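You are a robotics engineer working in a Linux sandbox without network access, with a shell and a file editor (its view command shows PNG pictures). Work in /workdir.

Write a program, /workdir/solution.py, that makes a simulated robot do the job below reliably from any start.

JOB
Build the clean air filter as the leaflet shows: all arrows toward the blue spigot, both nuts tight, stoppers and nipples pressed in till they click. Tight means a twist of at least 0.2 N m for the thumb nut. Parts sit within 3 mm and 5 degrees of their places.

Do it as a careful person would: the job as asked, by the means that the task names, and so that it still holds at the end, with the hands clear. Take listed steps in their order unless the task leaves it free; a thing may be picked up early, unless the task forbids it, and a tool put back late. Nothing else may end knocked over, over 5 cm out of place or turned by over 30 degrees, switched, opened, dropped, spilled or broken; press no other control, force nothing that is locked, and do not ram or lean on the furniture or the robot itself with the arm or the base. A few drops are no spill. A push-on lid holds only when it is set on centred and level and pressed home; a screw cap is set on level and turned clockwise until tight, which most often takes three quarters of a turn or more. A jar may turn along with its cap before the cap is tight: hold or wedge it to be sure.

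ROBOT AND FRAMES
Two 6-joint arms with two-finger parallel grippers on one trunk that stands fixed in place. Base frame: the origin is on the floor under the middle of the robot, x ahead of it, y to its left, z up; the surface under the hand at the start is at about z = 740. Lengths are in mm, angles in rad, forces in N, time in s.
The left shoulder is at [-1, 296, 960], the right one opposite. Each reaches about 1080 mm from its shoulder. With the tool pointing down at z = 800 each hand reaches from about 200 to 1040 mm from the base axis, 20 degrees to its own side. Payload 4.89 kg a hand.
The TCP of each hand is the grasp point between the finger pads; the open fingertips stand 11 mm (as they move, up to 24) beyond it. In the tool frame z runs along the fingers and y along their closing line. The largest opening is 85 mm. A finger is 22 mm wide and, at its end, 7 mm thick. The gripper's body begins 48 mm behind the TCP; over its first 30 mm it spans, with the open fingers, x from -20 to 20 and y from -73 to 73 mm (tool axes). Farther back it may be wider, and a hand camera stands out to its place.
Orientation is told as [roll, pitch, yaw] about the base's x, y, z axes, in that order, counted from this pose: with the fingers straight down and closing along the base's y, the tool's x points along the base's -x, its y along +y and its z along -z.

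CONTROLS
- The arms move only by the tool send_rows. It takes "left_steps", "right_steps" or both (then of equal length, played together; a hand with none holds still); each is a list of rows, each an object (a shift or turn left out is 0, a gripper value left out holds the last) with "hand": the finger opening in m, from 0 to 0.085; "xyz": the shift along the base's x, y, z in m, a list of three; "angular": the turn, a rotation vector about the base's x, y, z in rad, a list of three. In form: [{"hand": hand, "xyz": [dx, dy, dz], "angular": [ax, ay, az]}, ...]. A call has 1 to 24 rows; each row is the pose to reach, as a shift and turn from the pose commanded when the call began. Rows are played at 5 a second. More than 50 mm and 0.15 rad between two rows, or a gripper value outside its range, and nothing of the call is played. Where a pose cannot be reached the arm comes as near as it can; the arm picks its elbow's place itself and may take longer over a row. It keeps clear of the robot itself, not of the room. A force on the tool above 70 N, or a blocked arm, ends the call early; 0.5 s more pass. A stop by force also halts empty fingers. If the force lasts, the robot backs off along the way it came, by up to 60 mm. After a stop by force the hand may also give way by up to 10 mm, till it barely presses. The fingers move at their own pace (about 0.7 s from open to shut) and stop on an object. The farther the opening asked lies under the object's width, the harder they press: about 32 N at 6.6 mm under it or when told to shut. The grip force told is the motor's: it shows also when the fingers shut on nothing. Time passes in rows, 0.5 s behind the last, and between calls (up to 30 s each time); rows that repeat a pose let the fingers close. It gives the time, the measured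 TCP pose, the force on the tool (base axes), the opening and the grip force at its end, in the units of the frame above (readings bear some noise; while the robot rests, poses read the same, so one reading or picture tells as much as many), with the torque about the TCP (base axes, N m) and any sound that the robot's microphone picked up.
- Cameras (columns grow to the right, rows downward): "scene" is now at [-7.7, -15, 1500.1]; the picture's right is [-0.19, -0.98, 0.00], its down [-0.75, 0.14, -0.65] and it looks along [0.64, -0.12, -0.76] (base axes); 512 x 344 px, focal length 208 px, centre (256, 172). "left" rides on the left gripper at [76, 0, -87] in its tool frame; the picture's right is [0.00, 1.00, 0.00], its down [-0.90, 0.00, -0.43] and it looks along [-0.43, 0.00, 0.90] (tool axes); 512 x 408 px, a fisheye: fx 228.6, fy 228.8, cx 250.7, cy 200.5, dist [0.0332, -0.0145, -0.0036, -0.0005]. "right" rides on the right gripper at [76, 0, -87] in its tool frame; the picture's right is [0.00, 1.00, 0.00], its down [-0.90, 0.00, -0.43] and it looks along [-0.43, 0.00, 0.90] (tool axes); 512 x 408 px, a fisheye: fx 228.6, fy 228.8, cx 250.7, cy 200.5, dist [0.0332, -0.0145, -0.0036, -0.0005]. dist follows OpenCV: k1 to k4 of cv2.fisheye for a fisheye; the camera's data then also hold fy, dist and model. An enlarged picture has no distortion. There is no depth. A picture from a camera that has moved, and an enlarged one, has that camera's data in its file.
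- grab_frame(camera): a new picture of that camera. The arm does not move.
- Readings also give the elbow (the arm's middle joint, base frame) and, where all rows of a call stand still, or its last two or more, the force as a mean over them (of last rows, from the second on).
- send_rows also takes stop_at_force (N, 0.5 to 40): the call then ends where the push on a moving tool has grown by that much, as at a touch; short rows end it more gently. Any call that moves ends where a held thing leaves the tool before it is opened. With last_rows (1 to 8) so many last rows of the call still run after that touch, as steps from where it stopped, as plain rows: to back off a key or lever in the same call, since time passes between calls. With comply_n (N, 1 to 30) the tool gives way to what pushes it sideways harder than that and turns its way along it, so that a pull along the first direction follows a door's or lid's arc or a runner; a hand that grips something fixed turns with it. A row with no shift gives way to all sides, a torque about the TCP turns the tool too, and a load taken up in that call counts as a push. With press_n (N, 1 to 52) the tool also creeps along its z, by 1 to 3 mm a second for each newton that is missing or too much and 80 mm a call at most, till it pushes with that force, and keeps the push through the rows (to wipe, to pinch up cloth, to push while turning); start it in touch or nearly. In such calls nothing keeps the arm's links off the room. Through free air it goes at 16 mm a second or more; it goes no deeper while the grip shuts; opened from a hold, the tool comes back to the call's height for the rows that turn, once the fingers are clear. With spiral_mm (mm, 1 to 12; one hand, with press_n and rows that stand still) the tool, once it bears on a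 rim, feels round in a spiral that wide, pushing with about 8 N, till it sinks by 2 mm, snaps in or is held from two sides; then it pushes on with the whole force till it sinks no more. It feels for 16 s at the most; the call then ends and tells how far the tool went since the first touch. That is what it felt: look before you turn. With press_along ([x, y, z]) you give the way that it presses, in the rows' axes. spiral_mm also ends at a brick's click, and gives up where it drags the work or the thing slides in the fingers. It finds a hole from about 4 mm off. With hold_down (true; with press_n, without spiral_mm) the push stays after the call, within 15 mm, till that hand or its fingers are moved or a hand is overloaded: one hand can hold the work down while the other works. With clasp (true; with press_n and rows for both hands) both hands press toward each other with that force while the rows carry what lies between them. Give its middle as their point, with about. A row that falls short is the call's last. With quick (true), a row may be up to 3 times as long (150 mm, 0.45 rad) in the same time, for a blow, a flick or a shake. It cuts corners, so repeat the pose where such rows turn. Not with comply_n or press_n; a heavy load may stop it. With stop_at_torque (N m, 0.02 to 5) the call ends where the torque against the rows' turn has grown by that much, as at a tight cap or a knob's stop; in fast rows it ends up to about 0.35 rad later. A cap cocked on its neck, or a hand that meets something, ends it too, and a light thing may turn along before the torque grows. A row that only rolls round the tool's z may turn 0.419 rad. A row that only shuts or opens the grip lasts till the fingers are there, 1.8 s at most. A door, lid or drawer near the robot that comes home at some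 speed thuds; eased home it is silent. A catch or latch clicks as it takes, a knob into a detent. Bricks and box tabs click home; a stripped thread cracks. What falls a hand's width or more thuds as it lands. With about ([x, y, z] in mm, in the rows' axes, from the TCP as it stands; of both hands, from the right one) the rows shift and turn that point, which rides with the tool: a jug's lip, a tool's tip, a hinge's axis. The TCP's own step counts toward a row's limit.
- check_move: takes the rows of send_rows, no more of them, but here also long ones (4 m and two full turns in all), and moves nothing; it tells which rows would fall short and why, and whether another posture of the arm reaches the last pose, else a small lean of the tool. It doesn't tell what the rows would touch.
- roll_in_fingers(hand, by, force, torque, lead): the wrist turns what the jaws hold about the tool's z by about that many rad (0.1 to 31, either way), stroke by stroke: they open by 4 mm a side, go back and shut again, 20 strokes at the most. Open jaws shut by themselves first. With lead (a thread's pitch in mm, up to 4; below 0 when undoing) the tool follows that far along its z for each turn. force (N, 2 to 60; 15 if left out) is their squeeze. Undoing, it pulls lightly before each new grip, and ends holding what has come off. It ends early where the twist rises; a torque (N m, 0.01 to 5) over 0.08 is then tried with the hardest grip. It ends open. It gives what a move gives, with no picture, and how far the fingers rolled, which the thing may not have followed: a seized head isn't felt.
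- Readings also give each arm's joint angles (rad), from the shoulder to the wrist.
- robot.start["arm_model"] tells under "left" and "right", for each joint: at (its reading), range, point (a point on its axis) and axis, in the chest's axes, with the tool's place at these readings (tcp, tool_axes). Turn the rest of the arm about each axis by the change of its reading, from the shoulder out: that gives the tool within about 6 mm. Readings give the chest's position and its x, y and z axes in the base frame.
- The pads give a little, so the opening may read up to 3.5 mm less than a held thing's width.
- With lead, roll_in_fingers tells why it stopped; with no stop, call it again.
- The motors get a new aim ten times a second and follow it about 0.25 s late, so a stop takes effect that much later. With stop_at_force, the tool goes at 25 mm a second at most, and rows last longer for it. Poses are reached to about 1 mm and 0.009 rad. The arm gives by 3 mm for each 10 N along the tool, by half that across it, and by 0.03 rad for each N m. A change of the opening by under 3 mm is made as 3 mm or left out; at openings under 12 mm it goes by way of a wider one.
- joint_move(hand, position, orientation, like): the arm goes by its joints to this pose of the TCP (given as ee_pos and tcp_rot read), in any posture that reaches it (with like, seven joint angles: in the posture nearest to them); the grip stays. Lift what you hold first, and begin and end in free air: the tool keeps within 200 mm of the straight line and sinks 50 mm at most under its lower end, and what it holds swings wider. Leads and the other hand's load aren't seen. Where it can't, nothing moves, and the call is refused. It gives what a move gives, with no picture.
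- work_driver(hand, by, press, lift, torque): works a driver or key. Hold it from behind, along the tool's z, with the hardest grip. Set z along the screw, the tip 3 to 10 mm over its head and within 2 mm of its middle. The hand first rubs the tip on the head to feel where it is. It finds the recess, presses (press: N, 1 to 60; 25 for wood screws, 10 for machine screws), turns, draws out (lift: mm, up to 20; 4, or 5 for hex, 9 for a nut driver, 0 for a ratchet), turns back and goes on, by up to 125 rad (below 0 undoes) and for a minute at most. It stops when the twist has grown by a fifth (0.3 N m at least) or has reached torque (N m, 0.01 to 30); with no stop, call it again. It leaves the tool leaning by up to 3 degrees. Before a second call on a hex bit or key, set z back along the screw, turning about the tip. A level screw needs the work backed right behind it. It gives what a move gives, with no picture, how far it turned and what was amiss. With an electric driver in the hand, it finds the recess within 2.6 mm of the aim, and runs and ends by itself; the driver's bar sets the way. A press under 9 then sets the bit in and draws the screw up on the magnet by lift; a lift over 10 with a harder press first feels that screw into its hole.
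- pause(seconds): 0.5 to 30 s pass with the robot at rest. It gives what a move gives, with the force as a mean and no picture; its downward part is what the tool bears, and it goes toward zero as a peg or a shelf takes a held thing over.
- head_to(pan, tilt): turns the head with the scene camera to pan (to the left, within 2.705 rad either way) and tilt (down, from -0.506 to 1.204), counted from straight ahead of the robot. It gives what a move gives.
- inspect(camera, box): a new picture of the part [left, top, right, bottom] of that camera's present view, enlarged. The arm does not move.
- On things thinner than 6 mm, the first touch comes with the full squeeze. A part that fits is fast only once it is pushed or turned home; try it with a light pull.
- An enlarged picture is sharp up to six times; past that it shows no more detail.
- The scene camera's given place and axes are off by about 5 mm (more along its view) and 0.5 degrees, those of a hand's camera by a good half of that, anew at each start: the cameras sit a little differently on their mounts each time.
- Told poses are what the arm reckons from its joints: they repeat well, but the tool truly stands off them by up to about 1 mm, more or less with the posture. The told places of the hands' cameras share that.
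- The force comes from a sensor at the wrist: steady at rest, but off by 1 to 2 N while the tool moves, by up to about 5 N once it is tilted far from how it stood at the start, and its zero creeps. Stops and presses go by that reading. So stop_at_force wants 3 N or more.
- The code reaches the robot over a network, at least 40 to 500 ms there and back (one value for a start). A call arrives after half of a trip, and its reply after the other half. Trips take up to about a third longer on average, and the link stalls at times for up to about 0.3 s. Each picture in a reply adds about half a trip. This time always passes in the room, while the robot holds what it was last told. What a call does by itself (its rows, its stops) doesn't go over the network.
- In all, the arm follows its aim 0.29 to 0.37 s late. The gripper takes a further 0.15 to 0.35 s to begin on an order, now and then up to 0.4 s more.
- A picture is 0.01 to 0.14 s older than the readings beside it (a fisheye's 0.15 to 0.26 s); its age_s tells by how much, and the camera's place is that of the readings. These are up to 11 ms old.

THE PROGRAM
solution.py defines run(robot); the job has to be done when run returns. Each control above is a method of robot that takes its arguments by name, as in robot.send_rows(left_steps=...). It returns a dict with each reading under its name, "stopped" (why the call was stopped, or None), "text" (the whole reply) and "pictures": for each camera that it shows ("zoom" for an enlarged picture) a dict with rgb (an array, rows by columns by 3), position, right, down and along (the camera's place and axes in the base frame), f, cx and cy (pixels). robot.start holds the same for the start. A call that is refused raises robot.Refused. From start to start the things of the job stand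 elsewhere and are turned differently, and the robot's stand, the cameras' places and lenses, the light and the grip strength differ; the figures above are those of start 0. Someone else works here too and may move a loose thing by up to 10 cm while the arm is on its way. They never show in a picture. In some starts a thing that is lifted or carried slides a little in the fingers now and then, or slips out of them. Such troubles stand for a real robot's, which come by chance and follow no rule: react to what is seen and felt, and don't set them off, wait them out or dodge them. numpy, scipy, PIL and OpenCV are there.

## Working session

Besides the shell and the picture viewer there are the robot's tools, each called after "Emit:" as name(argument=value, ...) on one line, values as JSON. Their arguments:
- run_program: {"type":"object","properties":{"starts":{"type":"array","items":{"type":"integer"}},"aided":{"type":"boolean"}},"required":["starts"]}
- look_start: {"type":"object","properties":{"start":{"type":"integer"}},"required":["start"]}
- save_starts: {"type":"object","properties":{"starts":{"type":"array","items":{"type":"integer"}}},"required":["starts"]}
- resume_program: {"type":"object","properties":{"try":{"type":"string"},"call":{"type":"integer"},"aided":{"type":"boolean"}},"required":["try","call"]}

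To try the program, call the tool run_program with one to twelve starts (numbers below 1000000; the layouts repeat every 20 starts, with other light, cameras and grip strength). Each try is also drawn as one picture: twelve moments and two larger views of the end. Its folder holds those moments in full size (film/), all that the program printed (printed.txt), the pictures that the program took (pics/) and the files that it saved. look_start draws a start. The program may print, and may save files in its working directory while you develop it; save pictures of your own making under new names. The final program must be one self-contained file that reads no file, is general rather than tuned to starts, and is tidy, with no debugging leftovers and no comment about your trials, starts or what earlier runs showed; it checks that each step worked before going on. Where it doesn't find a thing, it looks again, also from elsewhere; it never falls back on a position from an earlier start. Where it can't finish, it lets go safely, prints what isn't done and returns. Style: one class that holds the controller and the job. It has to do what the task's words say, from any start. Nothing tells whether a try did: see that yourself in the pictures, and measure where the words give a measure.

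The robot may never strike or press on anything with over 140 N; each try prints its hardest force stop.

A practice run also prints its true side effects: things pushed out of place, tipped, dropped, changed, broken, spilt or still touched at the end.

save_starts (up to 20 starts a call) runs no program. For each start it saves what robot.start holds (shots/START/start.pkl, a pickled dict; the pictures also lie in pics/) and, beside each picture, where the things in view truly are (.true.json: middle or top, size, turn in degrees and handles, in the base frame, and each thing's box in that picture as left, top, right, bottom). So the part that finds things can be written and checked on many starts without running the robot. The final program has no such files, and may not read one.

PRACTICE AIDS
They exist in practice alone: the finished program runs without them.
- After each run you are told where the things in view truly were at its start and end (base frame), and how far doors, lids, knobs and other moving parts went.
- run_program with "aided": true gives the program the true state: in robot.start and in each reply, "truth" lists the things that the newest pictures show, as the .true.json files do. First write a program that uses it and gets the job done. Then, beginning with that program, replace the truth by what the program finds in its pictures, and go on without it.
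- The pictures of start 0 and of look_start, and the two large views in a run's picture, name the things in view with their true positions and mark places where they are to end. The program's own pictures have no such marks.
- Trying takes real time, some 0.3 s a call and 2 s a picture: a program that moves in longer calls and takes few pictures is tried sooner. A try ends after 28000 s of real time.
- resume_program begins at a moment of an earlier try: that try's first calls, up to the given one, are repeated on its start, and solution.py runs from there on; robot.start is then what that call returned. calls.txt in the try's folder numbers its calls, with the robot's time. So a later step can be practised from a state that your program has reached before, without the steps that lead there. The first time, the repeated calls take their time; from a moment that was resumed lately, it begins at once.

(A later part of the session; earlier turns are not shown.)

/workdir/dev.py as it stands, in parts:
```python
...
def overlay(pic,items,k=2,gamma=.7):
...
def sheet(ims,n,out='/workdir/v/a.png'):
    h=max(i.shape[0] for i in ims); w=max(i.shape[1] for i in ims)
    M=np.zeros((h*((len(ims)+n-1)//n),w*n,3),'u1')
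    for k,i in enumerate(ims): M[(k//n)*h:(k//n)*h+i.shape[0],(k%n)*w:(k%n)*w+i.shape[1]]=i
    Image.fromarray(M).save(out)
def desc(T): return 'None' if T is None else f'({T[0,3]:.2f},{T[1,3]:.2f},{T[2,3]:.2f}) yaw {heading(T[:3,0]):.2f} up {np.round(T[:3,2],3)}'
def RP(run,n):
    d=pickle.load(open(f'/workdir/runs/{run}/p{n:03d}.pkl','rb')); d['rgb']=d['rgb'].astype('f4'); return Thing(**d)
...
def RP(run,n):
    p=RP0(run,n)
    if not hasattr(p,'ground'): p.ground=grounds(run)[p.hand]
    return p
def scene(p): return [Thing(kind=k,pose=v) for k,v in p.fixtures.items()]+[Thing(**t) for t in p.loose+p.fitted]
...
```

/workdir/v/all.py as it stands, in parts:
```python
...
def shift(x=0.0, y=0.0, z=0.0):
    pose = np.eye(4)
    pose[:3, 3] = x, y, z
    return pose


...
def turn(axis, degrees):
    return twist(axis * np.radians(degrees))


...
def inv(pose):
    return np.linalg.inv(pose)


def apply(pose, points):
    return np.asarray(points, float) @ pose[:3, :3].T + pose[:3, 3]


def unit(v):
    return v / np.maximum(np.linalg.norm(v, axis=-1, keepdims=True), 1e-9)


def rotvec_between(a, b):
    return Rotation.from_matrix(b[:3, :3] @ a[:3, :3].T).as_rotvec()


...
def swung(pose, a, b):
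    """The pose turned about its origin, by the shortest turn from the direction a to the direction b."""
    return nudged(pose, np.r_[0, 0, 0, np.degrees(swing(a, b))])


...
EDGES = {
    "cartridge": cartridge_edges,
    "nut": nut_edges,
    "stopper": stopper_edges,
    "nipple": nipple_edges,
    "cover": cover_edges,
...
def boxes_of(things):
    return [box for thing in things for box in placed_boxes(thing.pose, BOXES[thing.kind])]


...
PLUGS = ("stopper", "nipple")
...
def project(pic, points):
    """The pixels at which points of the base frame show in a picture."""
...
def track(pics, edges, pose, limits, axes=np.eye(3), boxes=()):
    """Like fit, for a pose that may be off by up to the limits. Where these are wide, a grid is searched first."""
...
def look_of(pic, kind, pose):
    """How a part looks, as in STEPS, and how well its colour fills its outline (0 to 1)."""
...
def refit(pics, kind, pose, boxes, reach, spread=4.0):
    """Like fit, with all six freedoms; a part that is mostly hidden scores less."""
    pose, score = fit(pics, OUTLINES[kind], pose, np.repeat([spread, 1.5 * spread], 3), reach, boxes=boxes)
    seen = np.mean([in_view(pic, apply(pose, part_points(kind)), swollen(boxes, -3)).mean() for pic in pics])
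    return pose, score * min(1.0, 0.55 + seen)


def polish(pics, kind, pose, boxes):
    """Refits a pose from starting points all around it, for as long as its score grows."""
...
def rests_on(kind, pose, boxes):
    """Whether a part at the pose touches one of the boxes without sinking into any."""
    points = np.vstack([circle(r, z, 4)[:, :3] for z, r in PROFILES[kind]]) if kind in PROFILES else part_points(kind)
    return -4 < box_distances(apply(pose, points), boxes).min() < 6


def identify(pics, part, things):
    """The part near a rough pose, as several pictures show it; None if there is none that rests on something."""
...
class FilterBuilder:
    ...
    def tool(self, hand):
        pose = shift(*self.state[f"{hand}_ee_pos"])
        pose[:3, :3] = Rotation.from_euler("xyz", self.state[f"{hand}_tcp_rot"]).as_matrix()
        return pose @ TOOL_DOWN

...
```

```bash
cd /workdir && grep -n "thumb nut\|TROUBLE\|SURVEY\|LOOKFALL\|examine\|fallen\|confirm nut" runs/016_start500/log.txt | cut -c1-260 | head -70
```

```text
7:SURVEY BEGIN [14] lost_at None ['mesh guard', 'coarse cartridge', 'medium cartridge', 'fine cartridge', 'carbon cartridge', 'absolute cartridge', 'safety cartridge', 'flow straightener', 'cover', 'thumb nut', 'stopper', 'red nipple', 'blue nipple']
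9:SURVEY t 108.3 [22] cover 514,-122 1.00; safety  673,-450 0.90; medium  587,-522 0.89; flow st 629,107 0.88; carbon  614,-405 0.88; coarse  789,160 0.87; mesh gu 808,-261 0.87; fine ca 784,253 0.80; absolut 513,100 0.71; stopper 504,-436 0.94; thumb n 606,-3
77:PLAN thumb nut at [ 433.94 -131.56  740.  ] up [0. 0. 1.] right w26 o40 tilt 0>0 cam low cost 0.4 direct 0.2s #222
78:  [61] #224 t450 confirm nut fill 0.19 [ 0.31 -0.82 -0.16   nan] 0.73 d [-0.97 -1.17  0.  ] r [0.   0.   0.06] 
90:PLAN thumb nut at [ 606.47 -341.35  740.  ] up [0. 0. 1.] right w26 o40 tilt 0>0 cam low cost 0.4 direct 0.1s #240
91:  [65] #243 t664 confirm nut fill 0.62 [ 0.27 -0.74  0.1    nan] 0.79 d [-1.85  0.47  0.  ] r [ 0.    0.   -0.19] 
94:TROUBLE [66] #251 t677.4 thumb nut: it slipped out of the fingers; tool (604.7,-341.1,799.1) yaw 140.0 up [ 0.    0.01 -1.  ] w 0.0
97:SURVEY BEGIN [68] lost_at [ 604.7 -341.1  799.1] ['thumb nut']
98:LOOKFALLEN [70] [ 604.7 -341.1  740. ] ['thumb nut']
99:  [73] #266 t704 fallen nut 0.74 d [ 597.06 -348.8   753.34] r [ 96.46  46.61 -96.46] (597.1,-348.8,753.3) yaw 36.5 up [-0.62 -0.78  0.  ]
100:  [77] #279 t762 examine nut 0.00 d [0. 0. 0.] r [0. 0. 0.] (597.1,-348.8,753.3) yaw 36.5 up [-0.62 -0.78  0.  ]
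101:SURVEY t 787.8 [81] stopper 504,-436 0.94; stopper 488,-371 0.84; red nip 545,-410 0.82; stopper 875,-411 0.77; blue ni 604,237 0.73; thumb n 590,-358 0.61 MISSING []
102:PLAN thumb nut at [ 589.85 -358.27  740.  ] up [0. 0. 1.] right w26 o40 tilt 0>0 cam low cost 0.4 direct 0.1s #287
103:  [82] #289 t796 confirm nut fill 0.38 [ 0.29 -0.62  0.08   nan] 0.30 d [ 0.47 -1.08  0.  ] r [0.   0.   0.07] 
104:TROUBLE [83] #290 t796.4 thumb nut: it is no longer where it was; tool (590.0,-357.8,840.0) yaw 139.9 up [-0.  0. -1.] w 50.4
107:SURVEY BEGIN [85] lost_at [ 589.85 -358.27  750.  ] ['thumb nut']
108:LOOKFALLEN [87] [ 589.85 -358.27  740.  ] ['thumb nut']
109:SURVEY t 855.5 [94] stopper 504,-436 0.94; stopper 488,-371 0.84; red nip 545,-410 0.82; stopper 875,-411 0.77; blue ni 604,237 0.73; thumb n 590,-358 0.61 MISSING []
110:PLAN thumb nut at [ 589.93 -358.39  740.  ] up [0. 0. 1.] right w26 o40 tilt 0>0 cam low cost 0.4 direct 0.1s #312
111:  [95] #314 t864 confirm nut fill 0.38 [ 0.28 -0.64  0.08   nan] 0.30 d [ 0.39 -0.94  0.  ] r [0.   0.   0.05] 
112:TROUBLE [96] #315 t864.0 thumb nut: it is no longer where it was; tool (590.0,-357.8,839.9) yaw 140.0 up [ 0.  0. -1.] w 50.4
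115:SURVEY BEGIN [98] lost_at [ 589.93 -358.39  750.  ] ['thumb nut']
116:LOOKFALLEN [100] [ 589.93 -358.39  740.  ] ['thumb nut']
117:SURVEY t 922.2 [107] stopper 504,-436 0.94; stopper 488,-371 0.84; red nip 545,-410 0.82; stopper 875,-411 0.77; blue ni 604,237 0.73; thumb n 591,-356 0.73 MISSING []
118:PLAN thumb nut at [ 591.32 -355.81  740.  ] up [0. 0. 1.] right w26 o40 tilt 0>0 cam low cost 0.4 direct 0.1s #337
119:  [108] #339 t931 confirm nut fill 0.44 [ 0.29 -0.68  0.09   nan] 0.29 d [ 1.06 -1.07  0.  ] r [ 0.  0. -0.] 
120:TROUBLE [109] #340 t930.8 thumb nut: it is no longer where it was; tool (591.3,-356.2,839.8) yaw 140.2 up [-0. -0. -1.] w 50.4
123:SURVEY BEGIN [111] lost_at [ 591.32 -355.81  750.  ] ['thumb nut']
124:LOOKFALLEN [113] [ 591.32 -355.81  740.  ] ['thumb nut']
125:SURVEY t 990.1 [120] stopper 504,-436 0.94; stopper 488,-371 0.84; red nip 545,-410 0.82; stopper 875,-411 0.77; blue ni 604,237 0.73; thumb n 590,-358 0.62 MISSING []
126:PLAN thumb nut at [ 590.   -358.31  740.  ] up [0. 0. 1.] right w26 o40 tilt 0>0 cam low cost 0.4 direct 0.1s #362
127:  [121] #364 t999 confirm nut fill 0.37 [ 0.28 -0.62  0.08   nan] 0.30 d [ 0.43 -0.88  0.  ] r [0.   0.   0.05] 
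128:TROUBLE [122] #365 t998.8 thumb nut: it is no longer where it was; tool (589.7,-358.4,840.4) yaw 139.9 up [ 0. -0. -1.] w 50.4
130:SURVEY BEGIN [123] lost_at [ 590.   -358.31  750.  ] ['thumb nut']
131:LOOKFALLEN [125] [ 590.   -358.31  740.  ] ['thumb nut']
132:SURVEY t 1062.2 [132] stopper 504,-436 0.94; stopper 488,-371 0.84; red nip 545,-410 0.82; stopper 875,-411 0.77; thumb n 592,-356 0.74; blue ni 604,237 0.73 MISSING []
133:PLAN thumb nut at [ 591.7  -355.94  740.  ] up [0. 0. 1.] right w26 o40 tilt 0>0 cam low cost 0.5 direct 0.2s #386
134:  [133] #389 t1073 confirm nut fill 0.84 [ 0.27 -0.74 -0.01   nan] 0.35 d [-1.68 -2.62  0.  ] r [ 0.  0. -4.] 
135:TROUBLE [134] #390 t1073.0 thumb nut: it is no longer where it was; tool (591.2,-355.8,840.7) yaw 80.2 up [-0. -0. -1.] w 50.4
138:SURVEY BEGIN [136] lost_at [ 591.7  -355.94  750.  ] ['thumb nut']
139:LOOKFALLEN [138] [ 591.7  -355.94  740.  ] ['thumb nut']
140:SURVEY t 1126.7 [143] stopper 504,-436 0.94; stopper 488,-371 0.84; red nip 545,-410 0.82; stopper 875,-411 0.77; blue ni 604,237 0.73; thumb n 593,-355 0.54 MISSING []
141:  [147] #421 t1162 examine nut 0.65 d [ 4.96  5.43 11.93] r [ 39.71 -83.5   39.72] (597.7,-349.4,751.9) yaw 38.6 up [-0.63 -0.78 -0.  ]
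142:PLAN thumb nut at [ 592.72 -354.86  740.  ] up [0. 0. 1.] right w26 o40 tilt 0>0 cam low cost 0.5 direct 0.2s #421
143:  [148] #424 t1180 confirm nut fill 0.84 [ 0.28 -0.74 -0.01   nan] 0.37 d [-2.47 -3.57  0.  ] r [ 0.    0.   -8.05] 
144:TROUBLE [149] #425 t1180.0 thumb nut: it is no longer where it was; tool (592.2,-355.3,840.7) yaw 80.2 up [-0.  0. -1.] w 50.4
147:SURVEY BEGIN [151] lost_at [ 592.72 -354.86  750.  ] ['thumb nut']
148:SURVEY t 1187.8 [152] stopper 504,-436 0.94; stopper 488,-371 0.84; red nip 545,-410 0.82; stopper 875,-411 0.77; blue ni 604,237 0.73; thumb n 590,-357 0.55 MISSING []
149:  [156] #440 t1208 examine nut 0.00 d [0. 0. 0.] r [0. 0. 0.] (589.5,-357.3,740.0) yaw 179.9 up [0. 0. 1.]
150:PLAN thumb nut at [ 589.5  -357.31  740.  ] up [0. 0. 1.] right w26 o40 tilt 0>0 cam low cost 0.5 direct 0.2s #440
151:  [157] #443 t1224 confirm nut fill 0.65 [ 0.31 -0.76 -0.01   nan] 0.33 d [ 5.13 -0.66 15.  ] r [-179.03  -18.65    0.  ] 
152:TROUBLE [158] #444 t1223.5 thumb nut: it is no longer where it was; tool (589.4,-356.9,839.9) yaw -179.6 up [ 0.  0. -1.] w 50.4
155:SURVEY BEGIN [160] lost_at [ 589.5  -357.31  750.  ] ['thumb nut']
156:LOOKFALLEN [162] [ 589.5  -357.31  740.  ] ['thumb nut']
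157:SURVEY t 1288.8 [169] stopper 504,-436 0.94; stopper 488,-371 0.84; red nip 545,-410 0.82; stopper 875,-411 0.77; blue ni 604,237 0.73; thumb n 590,-359 0.62 MISSING []
158:PLAN thumb nut at [ 590.04 -358.91  740.  ] up [0. 0. 1.] right w26 o40 tilt 0>0 cam low cost 0.5 direct 0.2s #466
159:  [170] #468 t1296 confirm nut fill 0.87 [ 0.32 -0.79  0.     nan] 0.32 d [ 4.39  1.15 15.  ] r [-180.     0.2    0. ] 
160:TROUBLE [171] #469 t1295.8 thumb nut: it is no longer where it was; tool (590.0,-359.1,840.8) yaw 179.8 up [-0. -0. -1.] w 50.4
163:SURVEY BEGIN [173] lost_at [ 590.04 -358.91  750.  ] ['thumb nut']
164:LOOKFALLEN [175] [ 590.04 -358.91  740.  ] ['thumb nut']
165:  [178] #483 t1322 fallen nut 0.78 d [ 597.27 -349.04  753.91] r [ 96.64  46.42 -96.64] (597.3,-349.0,753.9) yaw 16.5 up [-0.62 -0.78  0.  ]
166:SURVEY t 1359.2 [182] stopper 504,-436 0.94; stopper 488,-371 0.84; red nip 545,-410 0.82; stopper 875,-411 0.77; blue ni 604,237 0.73; thumb n 591,-356 0.71 MISSING []
167:PLAN thumb nut at [ 591.33 -355.94  740.  ] up [0. 0. 1.] right w26 o40 tilt 0>0 cam low cost 0.4 direct 0.1s #491
168:  [183] #493 t1368 confirm nut fill 0.33 [ 0.26 -0.53 -0.02   nan] 0.32 d [6.87 2.51 0.  ] r [ 0.    0.   -0.02] 
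169:TROUBLE [184] #494 t1367.9 thumb nut: it is no longer where it was; tool (591.0,-355.6,840.1) yaw 140.0 up [-0.  0. -1.] w 50.4
171:SURVEY BEGIN [185] lost_at [ 591.33 -355.94  750.  ] ['thumb nut']
172:LOOKFALLEN [187] [ 591.33 -355.94  740.  ] ['thumb nut']
173:SURVEY t 1425.8 [194] stopper 504,-436 0.94; stopper 488,-371 0.84; red nip 545,-410 0.82; stopper 875,-411 0.77; blue ni 604,237 0.73; thumb n 590,-358 0.62 MISSING []
174:PLAN thumb nut at [ 589.95 -358.47  740.  ] up [0. 0. 1.] right w26 o40 tilt 0>0 cam low cost 0.4 direct 0.1s #515
175:  [195] #517 t1434 confirm nut fill 0.37 [ 0.28 -0.63  0.08   nan] 0.30 d [-0.01 -1.05  0.  ] r [0.   0.   0.09] 
```

```bash
cd /workdir && cat t23.py; grep -h "TROUBLE" runs/016_start50[1-9]/log.txt runs/016_start51*/log.txt | cut -c1-220
```

```text
from dev import *
import sys
ims=[]
def crop(p,c,items=(),half=70,k=2):
    im=overlay(p,list(items),k); uv=(project(p,np.array(c,float))*k).astype(int)
    im=np.pad(im,((half*k,half*k),(half*k,half*k),(0,0)))
    return im[uv[1]:uv[1]+2*half*k,uv[0]:uv[0]+2*half*k]
if __name__=='__main__':
  for a in sys.argv[1:]:
    run,ns=a.split(':')
    for n in ns.split(','):
        p=RP(run,int(n)); im=overlay(p,[],1); im=cv2.resize(im,(380,380*im.shape[0]//im.shape[1]),interpolation=cv2.INTER_AREA); cv2.putText(im,run[-3:]+':'+n,(3,14),0,.5,(255,255,0)); ims.append(im)
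  sheet(ims,4)
TROUBLE [33] #91 t207.1 medium cartridge: stopped in row 13 (right hand): the held thing left the tool; the commanded pose is now the measured one; tool (499.0,-290.7,909.7) yaw 154.4 up [ 0.45 -0.23 -0.86] w 0.0
TROUBLE [28] #69 t148.4 mesh guard: it is not seen in its place; tool (703.5,-6.9,856.3) yaw 177.9 up [ 0.5  -0.02 -0.86] w 22.8
TROUBLE [81] #306 t885.0 stopper: it is not seen between the fingers; tool (689.6,5.2,891.3) yaw -52.8 up [ 0.47 -0.61 -0.64] w 15.8
TROUBLE [85] #324 t923.5 stopper: the fingers did not close on it; tool (446.4,-65.5,766.4) yaw 133.1 up [ 0.44 -0.47 -0.77] w 30.0
TROUBLE [26] #67 t153.2 mesh guard: it is no longer where it was; tool (462.2,245.5,841.7) yaw 90.0 up [-0.  0. -1.] w 49.9
TROUBLE [113] #358 t994.1 thumb nut: the fingers did not close on it; tool (733.0,-405.9,767.9) yaw 160.1 up [ 0.25 -0.09 -0.96] w 40.0
TROUBLE [134] #447 t1329.1 stopper: it is not seen between the fingers; tool (667.0,-22.7,924.7) yaw -150.4 up [ 0.69  0.39 -0.61] w 16.1
TROUBLE [49] #166 t334.6 safety cartridge: stopped in row 10 (right hand): the held thing left the tool; the commanded pose is now the measured one; tool (665.4,-403.8,896.3) yaw 106.9 up [-0. -0. -1.] w 0.0
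TROUBLE [29] #76 t159.2 coarse cartridge: stopped in row 6 (left hand): the held thing left the tool; the commanded pose is now the measured one; tool (561.9,132.7,900.0) yaw -142.2 up [-0.    0.01 -1.  ] w 0.0
TROUBLE [76] #299 t731.0 thumb nut: stopped in row 6 (right hand): the held thing left the tool; the commanded pose is now the measured one; tool (570.3,-46.2,806.4) yaw 179.3 up [ 0.  0. -1.] w 0.0
TROUBLE [83] #326 t924.2 stopper: it is not seen between the fingers; tool (659.1,-230.4,892.6) yaw 127.5 up [-0.47  0.6  -0.64] w 15.5
```

```bash
cd /workdir && python t23.py 016_start500:69,70,71,72,73,74,75,76,77,82,144,147
```

```text
(no output)
```

View /workdir/v/a.png

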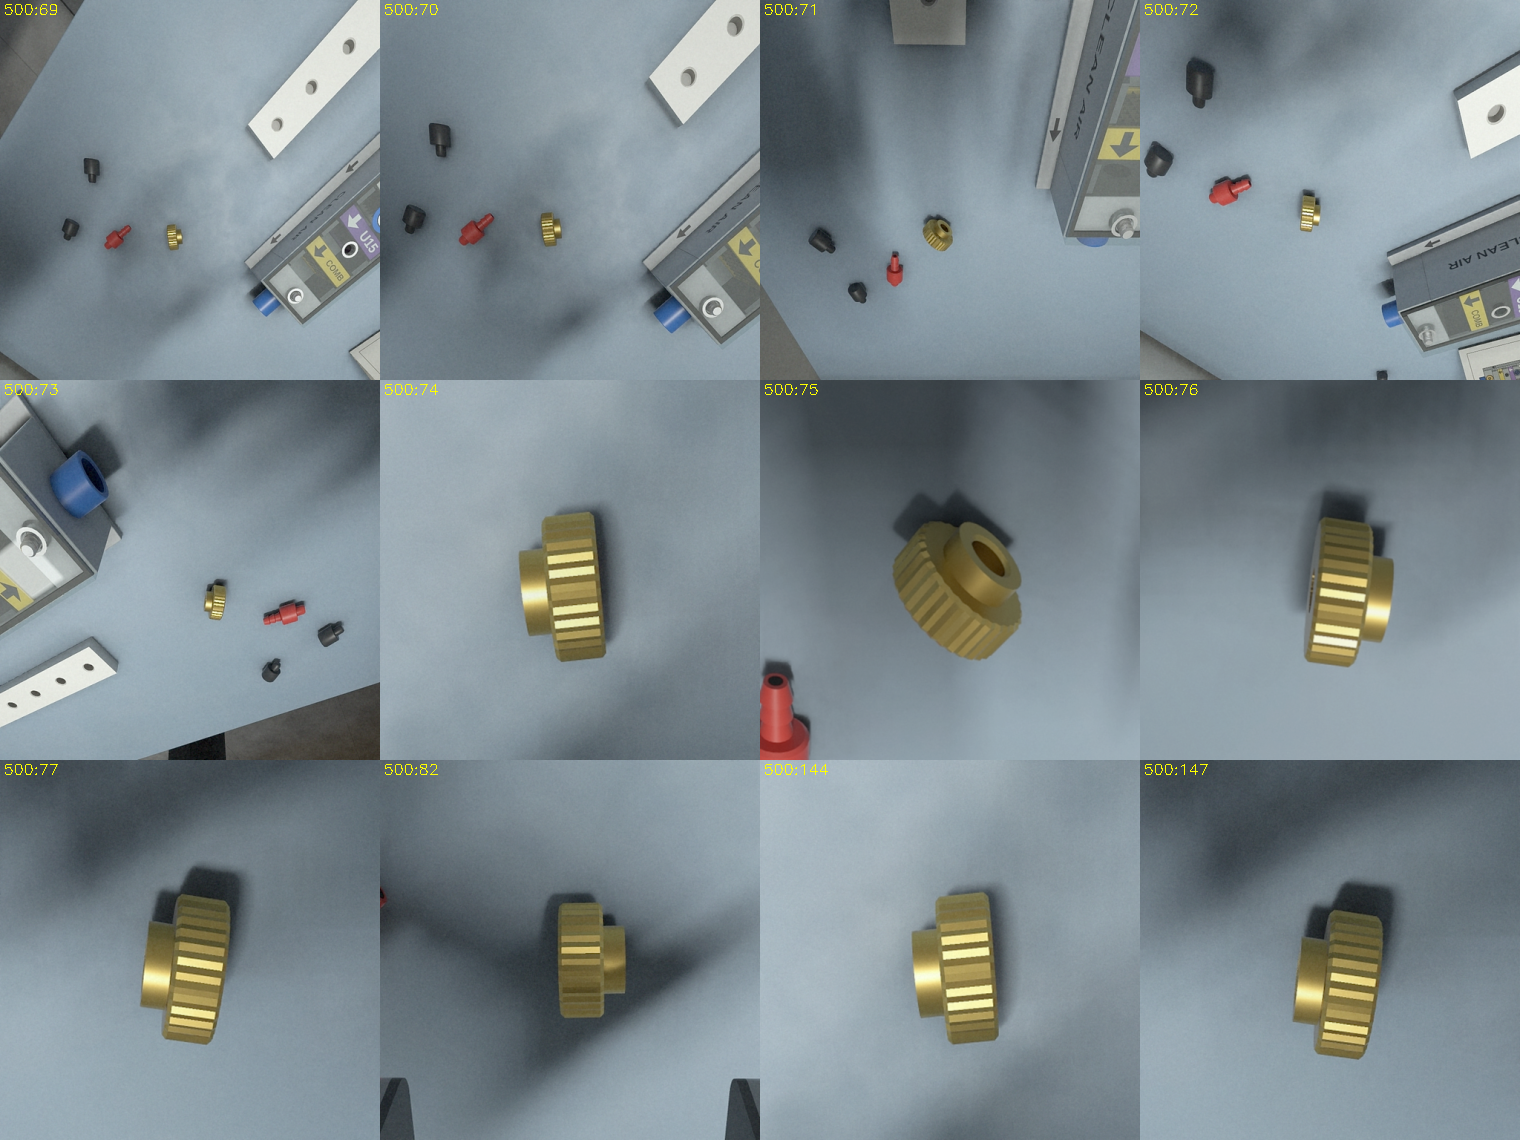

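```bash
cd /workdir && cat > t25.py <<'E'
from dev import *
run='016_start500'
pics=[RP(run,n) for n in (74,75,76,77)]
things=scene(pics[0]); opaque=boxes_of(t for t in things if t.kind!='cover')
u=unit(np.array([-.62,-.78,0])); pose=swung(shift(597.1,-348.8,753.3),Z,u)
pose,s=polish(pics,'nut',pose,opaque); print(desc(pose),s,[round(refit([p],'nut',pose,opaque,1.0,0.7)[1],2) for p in pics], rests_on('nut',pose,boxes_of(things)))
for p in pics: print(look_of(p,'nut',pose))
r=identify(pics,Thing(kind='nut',pose=pose),things); print(r)
ims=[]
for p in pics:
    im=overlay(p,[('nut',pose)],2); c=(project(p,apply(pose,(0,0,8)))*2).astype(int); ims.append(im[max(0,c[1]-280):c[1]+280,max(0,c[0]-280):c[0]+280])
print(pics[0].rgb.shape)
sheet(ims,2)
E
python t25.py
```

```text
(597.88,-348.57,753.31) yaw -39.00 up [-0.63 -0.78 -0.  ] 0.5605816923094095 [0.75, 0.68, 0.67, 0.73] True
(array([ 0.28, -0.73, -0.08,   nan]), np.float64(0.45416699415993816))
(array([ 0.26, -0.77, -0.09,   nan]), np.float64(0.6897023575834056))
(array([ 0.29, -0.84, -0.08,   nan]), np.float64(0.4542311847213294))
(array([ 0.3 , -0.82, -0.08,   nan]), np.float64(0.4391970226984215))
None
(512, 512, 3)
```

View /workdir/v/a.png

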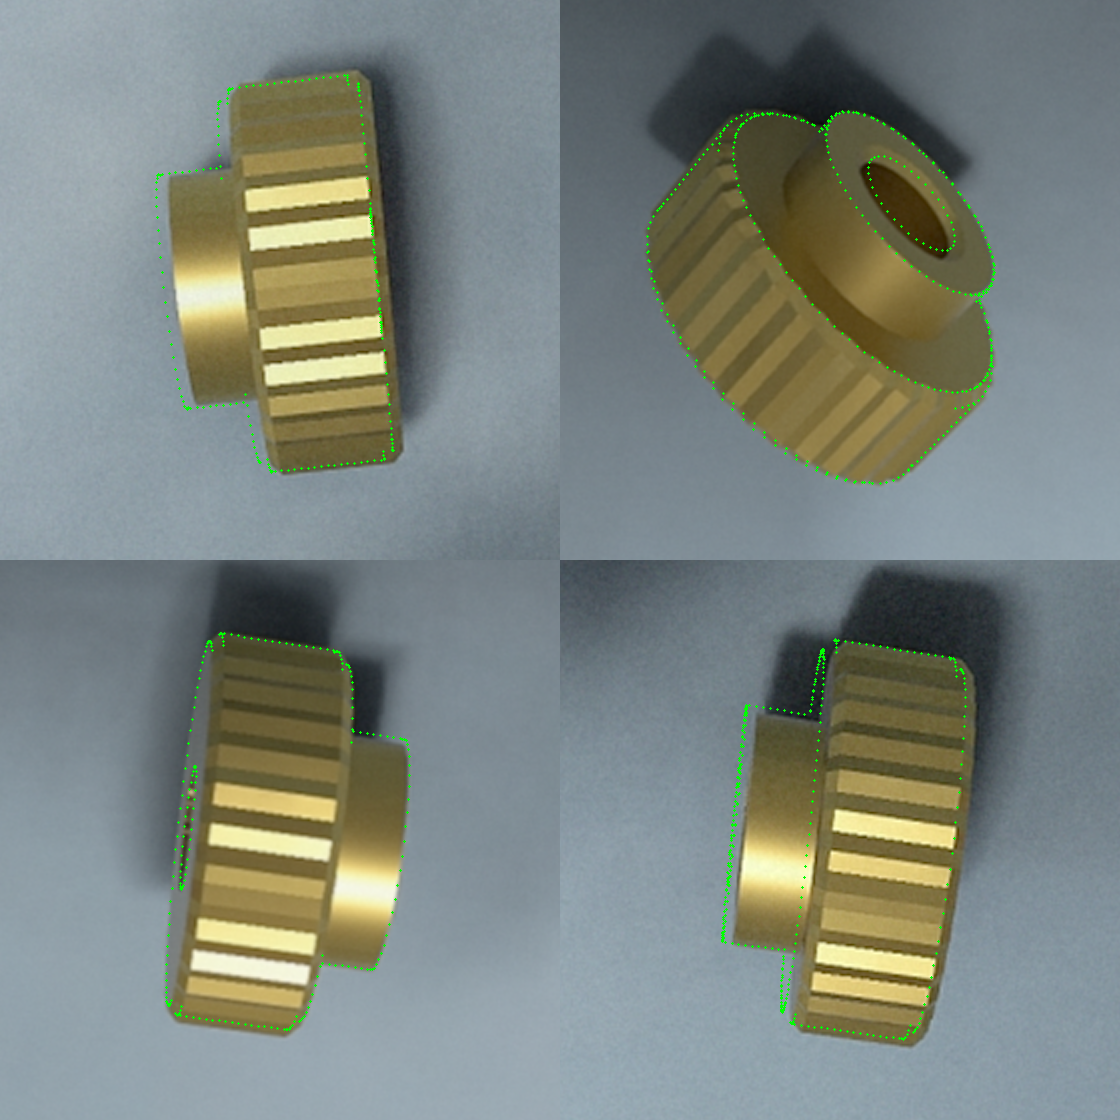

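```bash
cd /workdir && cat t24.py; sed -n 7,22p runs/016_start505/log.txt | cut -c1-400; echo; sed -n 7,22p runs/016_start506/log.txt | cut -c1-500; python t23.py 016_start505:25,26,27,28,29,79,80,81,84,85 016_start506:25,26,112,113,133,134 016_start510:81,82,83,84
```

```text
from dev import *
import sys
N=shift(709.8,14.7,824.8)@turn(Z,-29)@turn(Y,90); C=shift(585,234.5,748)@turn(Z,41)@turn(Y,90)
cases=[('014_start319',range(215,219),'nipple',N),('014_start319',range(239,243),'nipple',N),('014_start319',range(262,266),'nipple',N),('014_start319',range(45,49),'cartridge',C),('014_start319',range(78,82),'cartridge',C),('014_start319',range(106,110),'cartridge',C)]
ims=[]
for run,ns,kind,T in cases:
    pics=[RP(run,n) for n in ns]; pics=[p for p in pics if p.radius in (35,60)]; things=scene(pics[0])
    things=[t for t in things if t.kind!=kind or distance(t.pose,T)>10]
    t0=time.time(); r=identify(pics,Thing(kind=kind,pose=T),things); print(run,len(pics),r and (round(r.score,2),desc(r.pose)),f'{time.time()-t0:.0f}s')
    if ns[0] in(215,106): ims+=[cv2.resize(overlay(p,[(OUTLINES[kind],r.pose if r else T)],1),(380,380),interpolation=cv2.INTER_AREA) for p in pics]
print([t for t in pics[0].truth if np.linalg.norm(np.array(t['centre'])-C[:3,3])<40])
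sheet(ims,4)
SURVEY BEGIN [14] lost_at None ['mesh guard', 'coarse cartridge', 'medium cartridge', 'fine cartridge', 'carbon cartridge', 'absolute cartridge', 'safety cartridge', 'flow straightener', 'cover', 'thumb nut', 'stopper', 'red nipple', 'blue nipple']
  [15] #31 t59 relocate cover 0.78 d [0. 0. 0.] r [0. 0. 0.] (499.3,-131.1,748.0) yaw -90.0 up [0. 0. 1.]
SURVEY t 111.1 [23] cover 499,-131 1.00; coarse  611,234 0.90; carbon  555,-351 0.89; flow st 721,301 0.84; safety  590,-280 0.82; medium  682,-493 0.82; fine ca 526,149 0.81; mesh gu 823,-525 0.79; absolut 585,90 0.73; stopper 655,-391 0.90; stopper 527,-404 0.87; red nip 712,-419 0.85; stopper 807,-317 0.85; thumb n 428,19 0.81; thumb n 428,-68 0.78; blue ni 467,115 0.54 MISSING []
PLAN mesh guard at [ 822.97 -525.2   770.  ] up [0. 0. 1.] right w16.0 o30.0 tilt 30>30 cam low cost 9.0 direct 0.2s #49
  [24] #52 t122 confirm cartridge fill 1.00 [ 0.12 -0.1   0.25 -0.33] 0.79 d [ 0.14 -0.15  0.  ] r [0.   0.   0.92] 
  [24] #56 t129 grasp cartridge 15.80 d [0.43 0.04 0.11] r [0.16 0.2  0.33] 
  [25] #59 t137 seat housing 0.83 d [ 0.05 -0.48  0.  ] r [0.   0.   0.07] 
  [26] #60 t137 grip cartridge 0.81 d [-0.33  0.72  0.92] r [-0.19  0.59 -0.09] 
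  [26] #65 t146 insert cartridge -0.59 d [ 0.59  0.3  -0.59] r [ 0.02  0.07 -0.07] F [1.1, 0.1, 0.7] z 811.1
  [27] #68 t148 seated cartridge fill 0.00 unl 0.20 0.91 d [-0.4   0.19 -0.28] r [ 0.    0.   -0.03] 
TROUBLE [28] #69 t148.4 mesh guard: it is not seen in its place; tool (703.5,-6.9,856.3) yaw 177.9 up [ 0.5  -0.02 -0.86] w 22.8
  [29] #72 t154 seat housing 0.73 d [-0.01  0.04  0.  ] r [0.   0.   0.01] 
  [30] #73 t154 seated cartridge fill 1.00 unl 0.06 0.82 d [-0.26  0.43 -0.  ] r [ 0.    0.   -0.07] 
  [31] #74 t154 seated cartridge fill 1.00 unl 0.05 0.83 d [-0.23  0.41 -0.  ] r [ 0.    0.   -0.06] 
PLAN coarse cartridge at [611.13 233.83 770.  ] up [0. 0. 1.] right w16.0 o30.0 tilt 0>0 cam low cost 2.1 direct 0.1s #74
  [32] #76 t158 confirm cartridge fill 1.00 [-0.39  0.46  0.25 -0.03] 0.87 d [-0.4  -1.33  0.  ] r [ 0.    0.   -0.22] 

SURVEY BEGIN [14] lost_at None ['mesh guard', 'coarse cartridge', 'medium cartridge', 'fine cartridge', 'carbon cartridge', 'absolute cartridge', 'safety cartridge', 'flow straightener', 'cover', 'thumb nut', 'stopper', 'red nipple', 'blue nipple']
  [15] #31 t61 relocate cover 0.83 d [0. 0. 0.] r [0. 0. 0.] (514.3,-91.7,748.0) yaw -89.4 up [0. 0. 1.]
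SURVEY t 105.9 [22] cover 514,-92 1.00; flow st 786,-26 0.95; coarse  604,251 0.94; mesh gu 618,-492 0.89; medium  816,-369 0.88; safety  779,-150 0.80; carbon  501,-394 0.77; fine ca 760,239 0.76; absolut 448,108 0.76; stopper 602,-344 0.86; thumb n 739,-406 0.86; stopper 570,-424 0.84; thumb n 616,152 0.80; stopper 516,-328 0.77; blue ni 794,72 0.73; red nip 705,196 0.73 MISSING []
PLAN mesh guard at [ 618.27 -491.82  770.  ] up [0. 0. 1.] right w55.0 o69.0 tilt 30>30 cam low cost 9.6 relay [462.04 245.32 770.  ] 1.0s #46
  [23] #49 t118 confirm cartridge fill 1.00 [ 0.09 -0.1   0.25 -0.33] 0.67 d [-0.46 -1.54  0.  ] r [ 0.    0.   -0.43] 
  [23] #53 t126 grasp cartridge 55.10 d [-0.85 -0.18 -0.23] r [0.09 0.03 0.08] 
  [24] #57 t136 grip cartridge 0.78 d [-4.45 -0.18  3.88] r [ 0.1  16.88 -0.53] 
PLAN mesh guard at [462.04 245.32 770.  ] up [0. 0. 1.] right w16.0 o30.0 tilt 0>0 cam low cost 3.4 direct 0.1s #63
  [25] #66 t153 confirm cartridge fill 1.00 [-0.02  0.01   nan   nan] 0.32 d [-8.94 -7.37  0.  ] r [-180.     -0.28    0.  ] 
TROUBLE [26] #67 t153.2 mesh guard: it is no longer where it was; tool (462.2,245.5,841.7) yaw 90.0 up [-0.  0. -1.] w 49.9
  [27] #70 t159 seat housing 0.85 d [ 0.91 -0.73  0.  ] r [ 0.    0.   -0.01] 
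  [28] #71 t159 seated cartridge fill 1.00 unl 0.56 0.29 d [-0.04  0.44  0.12] r [0.   0.   0.01] 
SURVEY BEGIN [28] lost_at [462.04 245.32 770.  ] ['mesh guard']
LOOKFALLEN [30] [462.04 245.32 740.  ] ['mesh guard']
  [33] #82 t186 fallen cartridge 0.67 d [436.42 239.37 760.54] r [-90.07 -90.62 -52.79] (436.4,239.4,760.5) yaw 90.6 up [-0.    0.87 -0.49]
  [37] #91 t229 examine cartridge 0.00 d [0. 0. 0.] r [0. 0. 0.] (436.4,239.4,760.5) yaw 90.6 up [-0.    0.87 -0.49]
```

View /workdir/v/a.png

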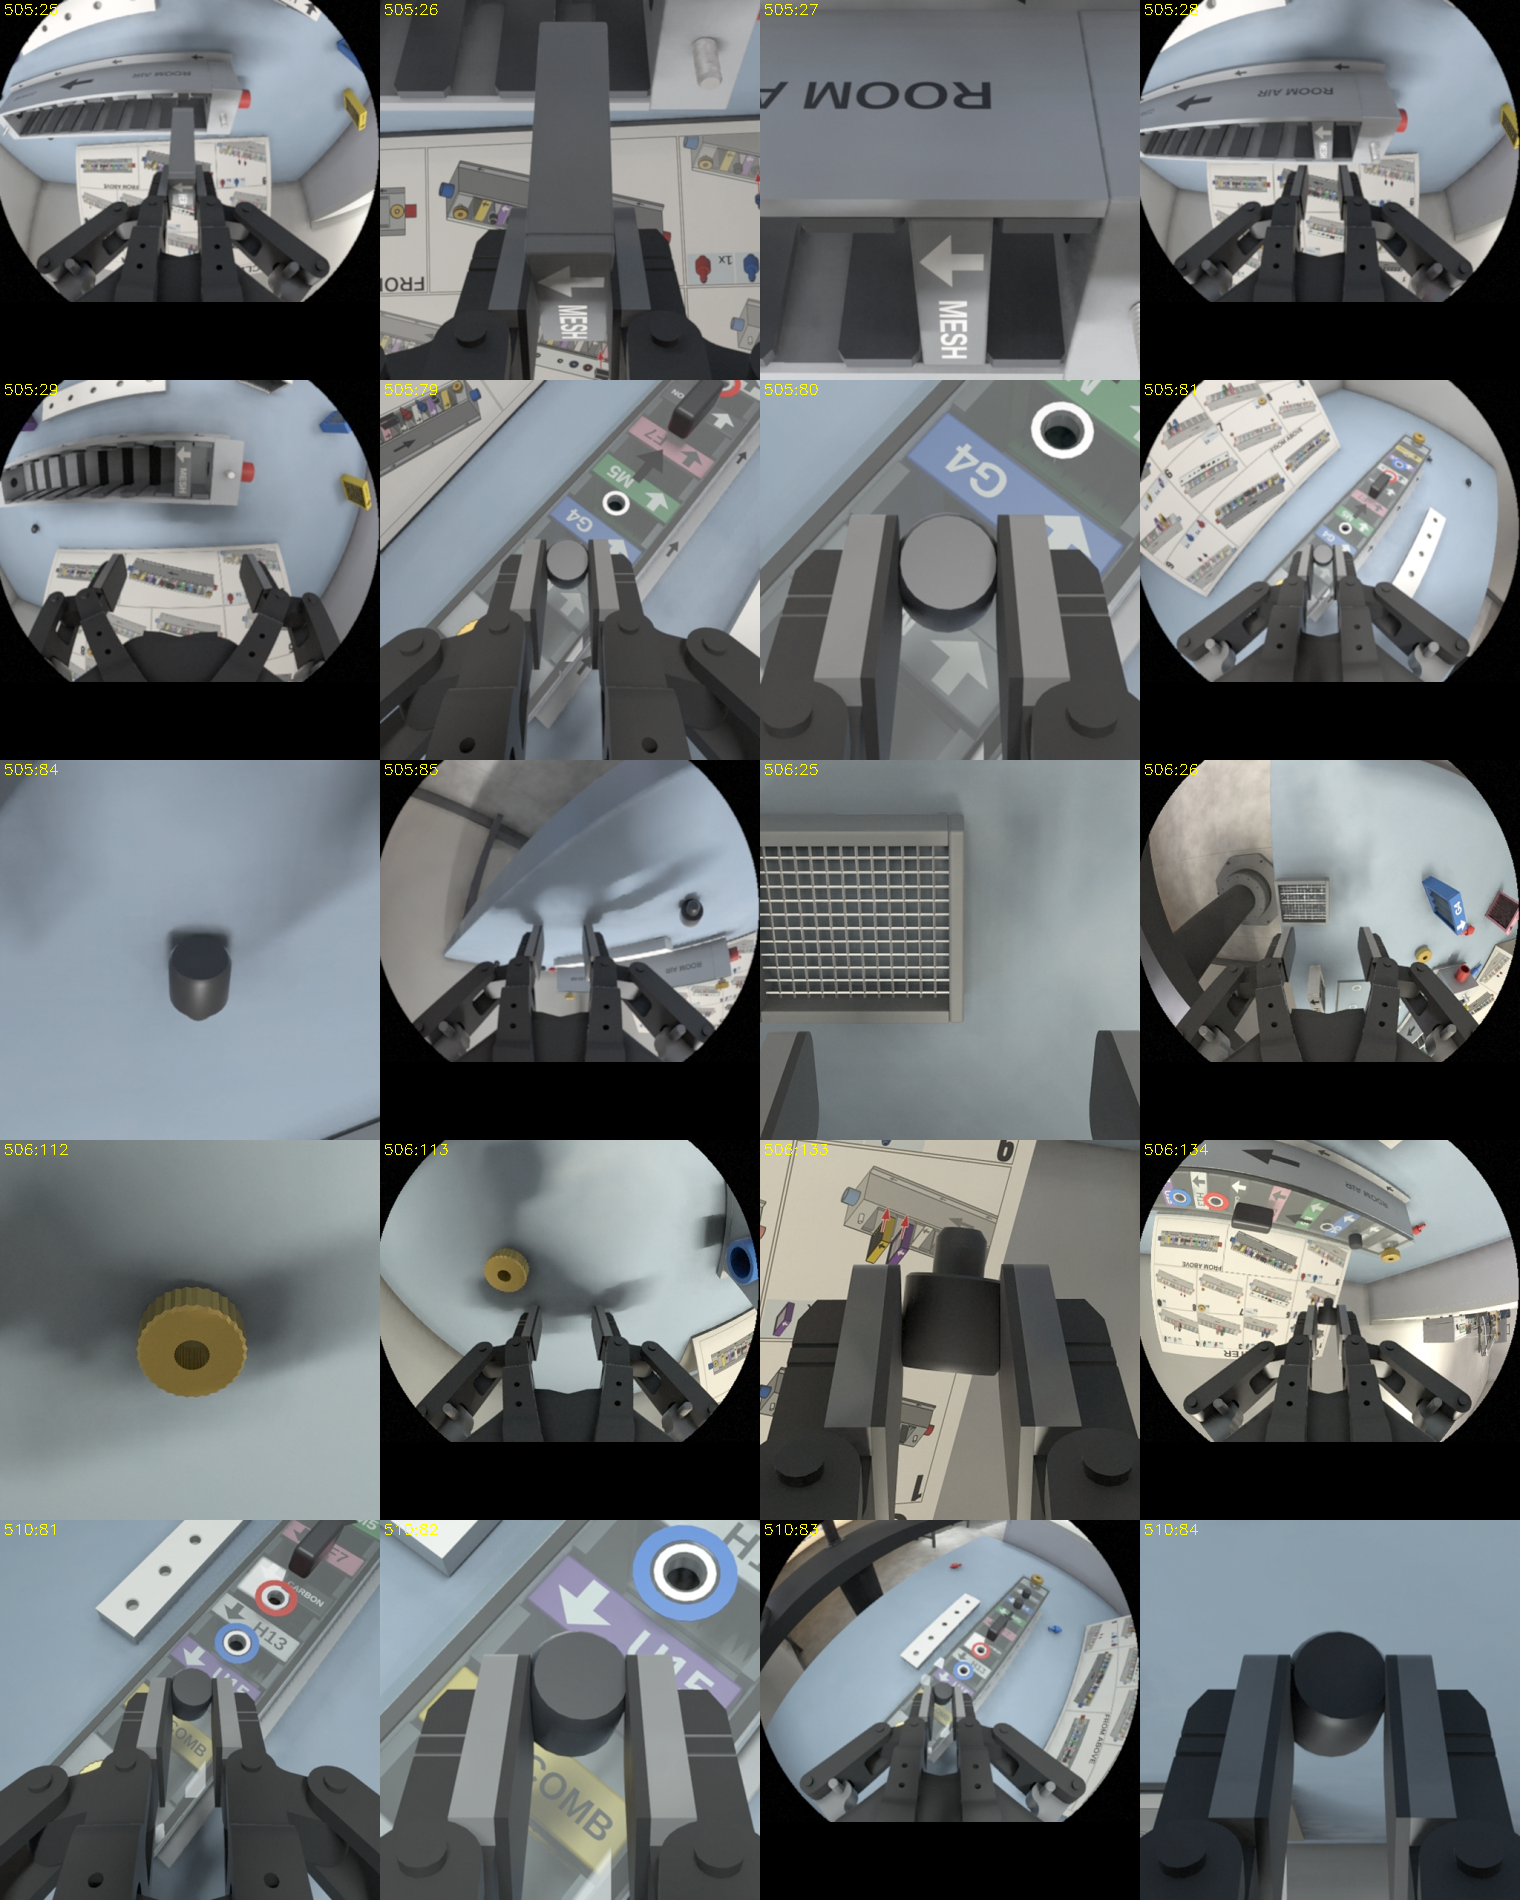

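```bash
cd /workdir && grep -h "\[80\]" runs/016_start505/log.txt; grep -h "\[82\]\|\[84\]" runs/016_start510/log.txt; grep -h "\[133\]\|\[135\]" runs/016_start506/log.txt; cat > t26.py <<'E'
from dev import *
ims=[]
for run,n in (('016_start505',80),('016_start510',82),('016_start506',133),('016_start506',24)):
    p=RP(run,n); kind,grip=p.held; tool=p.tool; pose=tool@grip; sight=(tool@turn(Y,-35))[:3,:3]
    limits = (6, 4.5, 1.5, 1, 12, 1) if kind in PLUGS else (10, 1.5, 12, 2, 16, 2)
    f,s=track([p],EDGES[kind],pose,limits,sight); print(run,s,np.degrees(rotvec_between(pose,f))@sight,(f-pose)[:3,3]@sight, unit(apply(inv(f),p.pose[:3,3])))
    ims+=[overlay(p,[(kind,pose)],1,.5),overlay(p,[(kind,f)],1,.5)]
sheet(ims,4)
E
python t26.py
```

```text
  [80] #305 t885 grip stopper 0.47 d [0.03 0.48 0.07] r [-0.04  5.28 -0.04] 
  [82] #325 t924 grip stopper 0.47 d [1.08 0.65 0.9 ] r [ 0.04 -5.53  0.06] 
  [84] #329 t931 grip stopper 0.41 d [1.31 0.32 0.98] r [ 0.   -5.76  0.01] 
  [133] #446 t1329 grip stopper 0.38 d [0.8  1.22 0.45] r [-0.02  1.54  0.03] 
  [135] #450 t1336 grip stopper 0.49 d [ 0.33 -1.29  0.19] r [-0.05 -0.8   0.06] 
016_start505 0.46957775577107747 [-0.06  5.28 -0.01] [0.06 0.48 0.04] [-0.16 -0.01  0.99]
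016_start510 0.4676621331622591 [ 0.07 -5.53  0.02] [1.4  0.65 0.12] [-0.35 -0.01  0.94]
016_start506 0.3808730446181366 [-0.    1.54  0.04] [ 0.92  1.22 -0.09] [-1.   -0.01  0.08]
016_start506 0.7764860180292722 [-0.22 16.88 -0.49] [-1.42 -0.18  5.73] [0.98 0.01 0.22]
```

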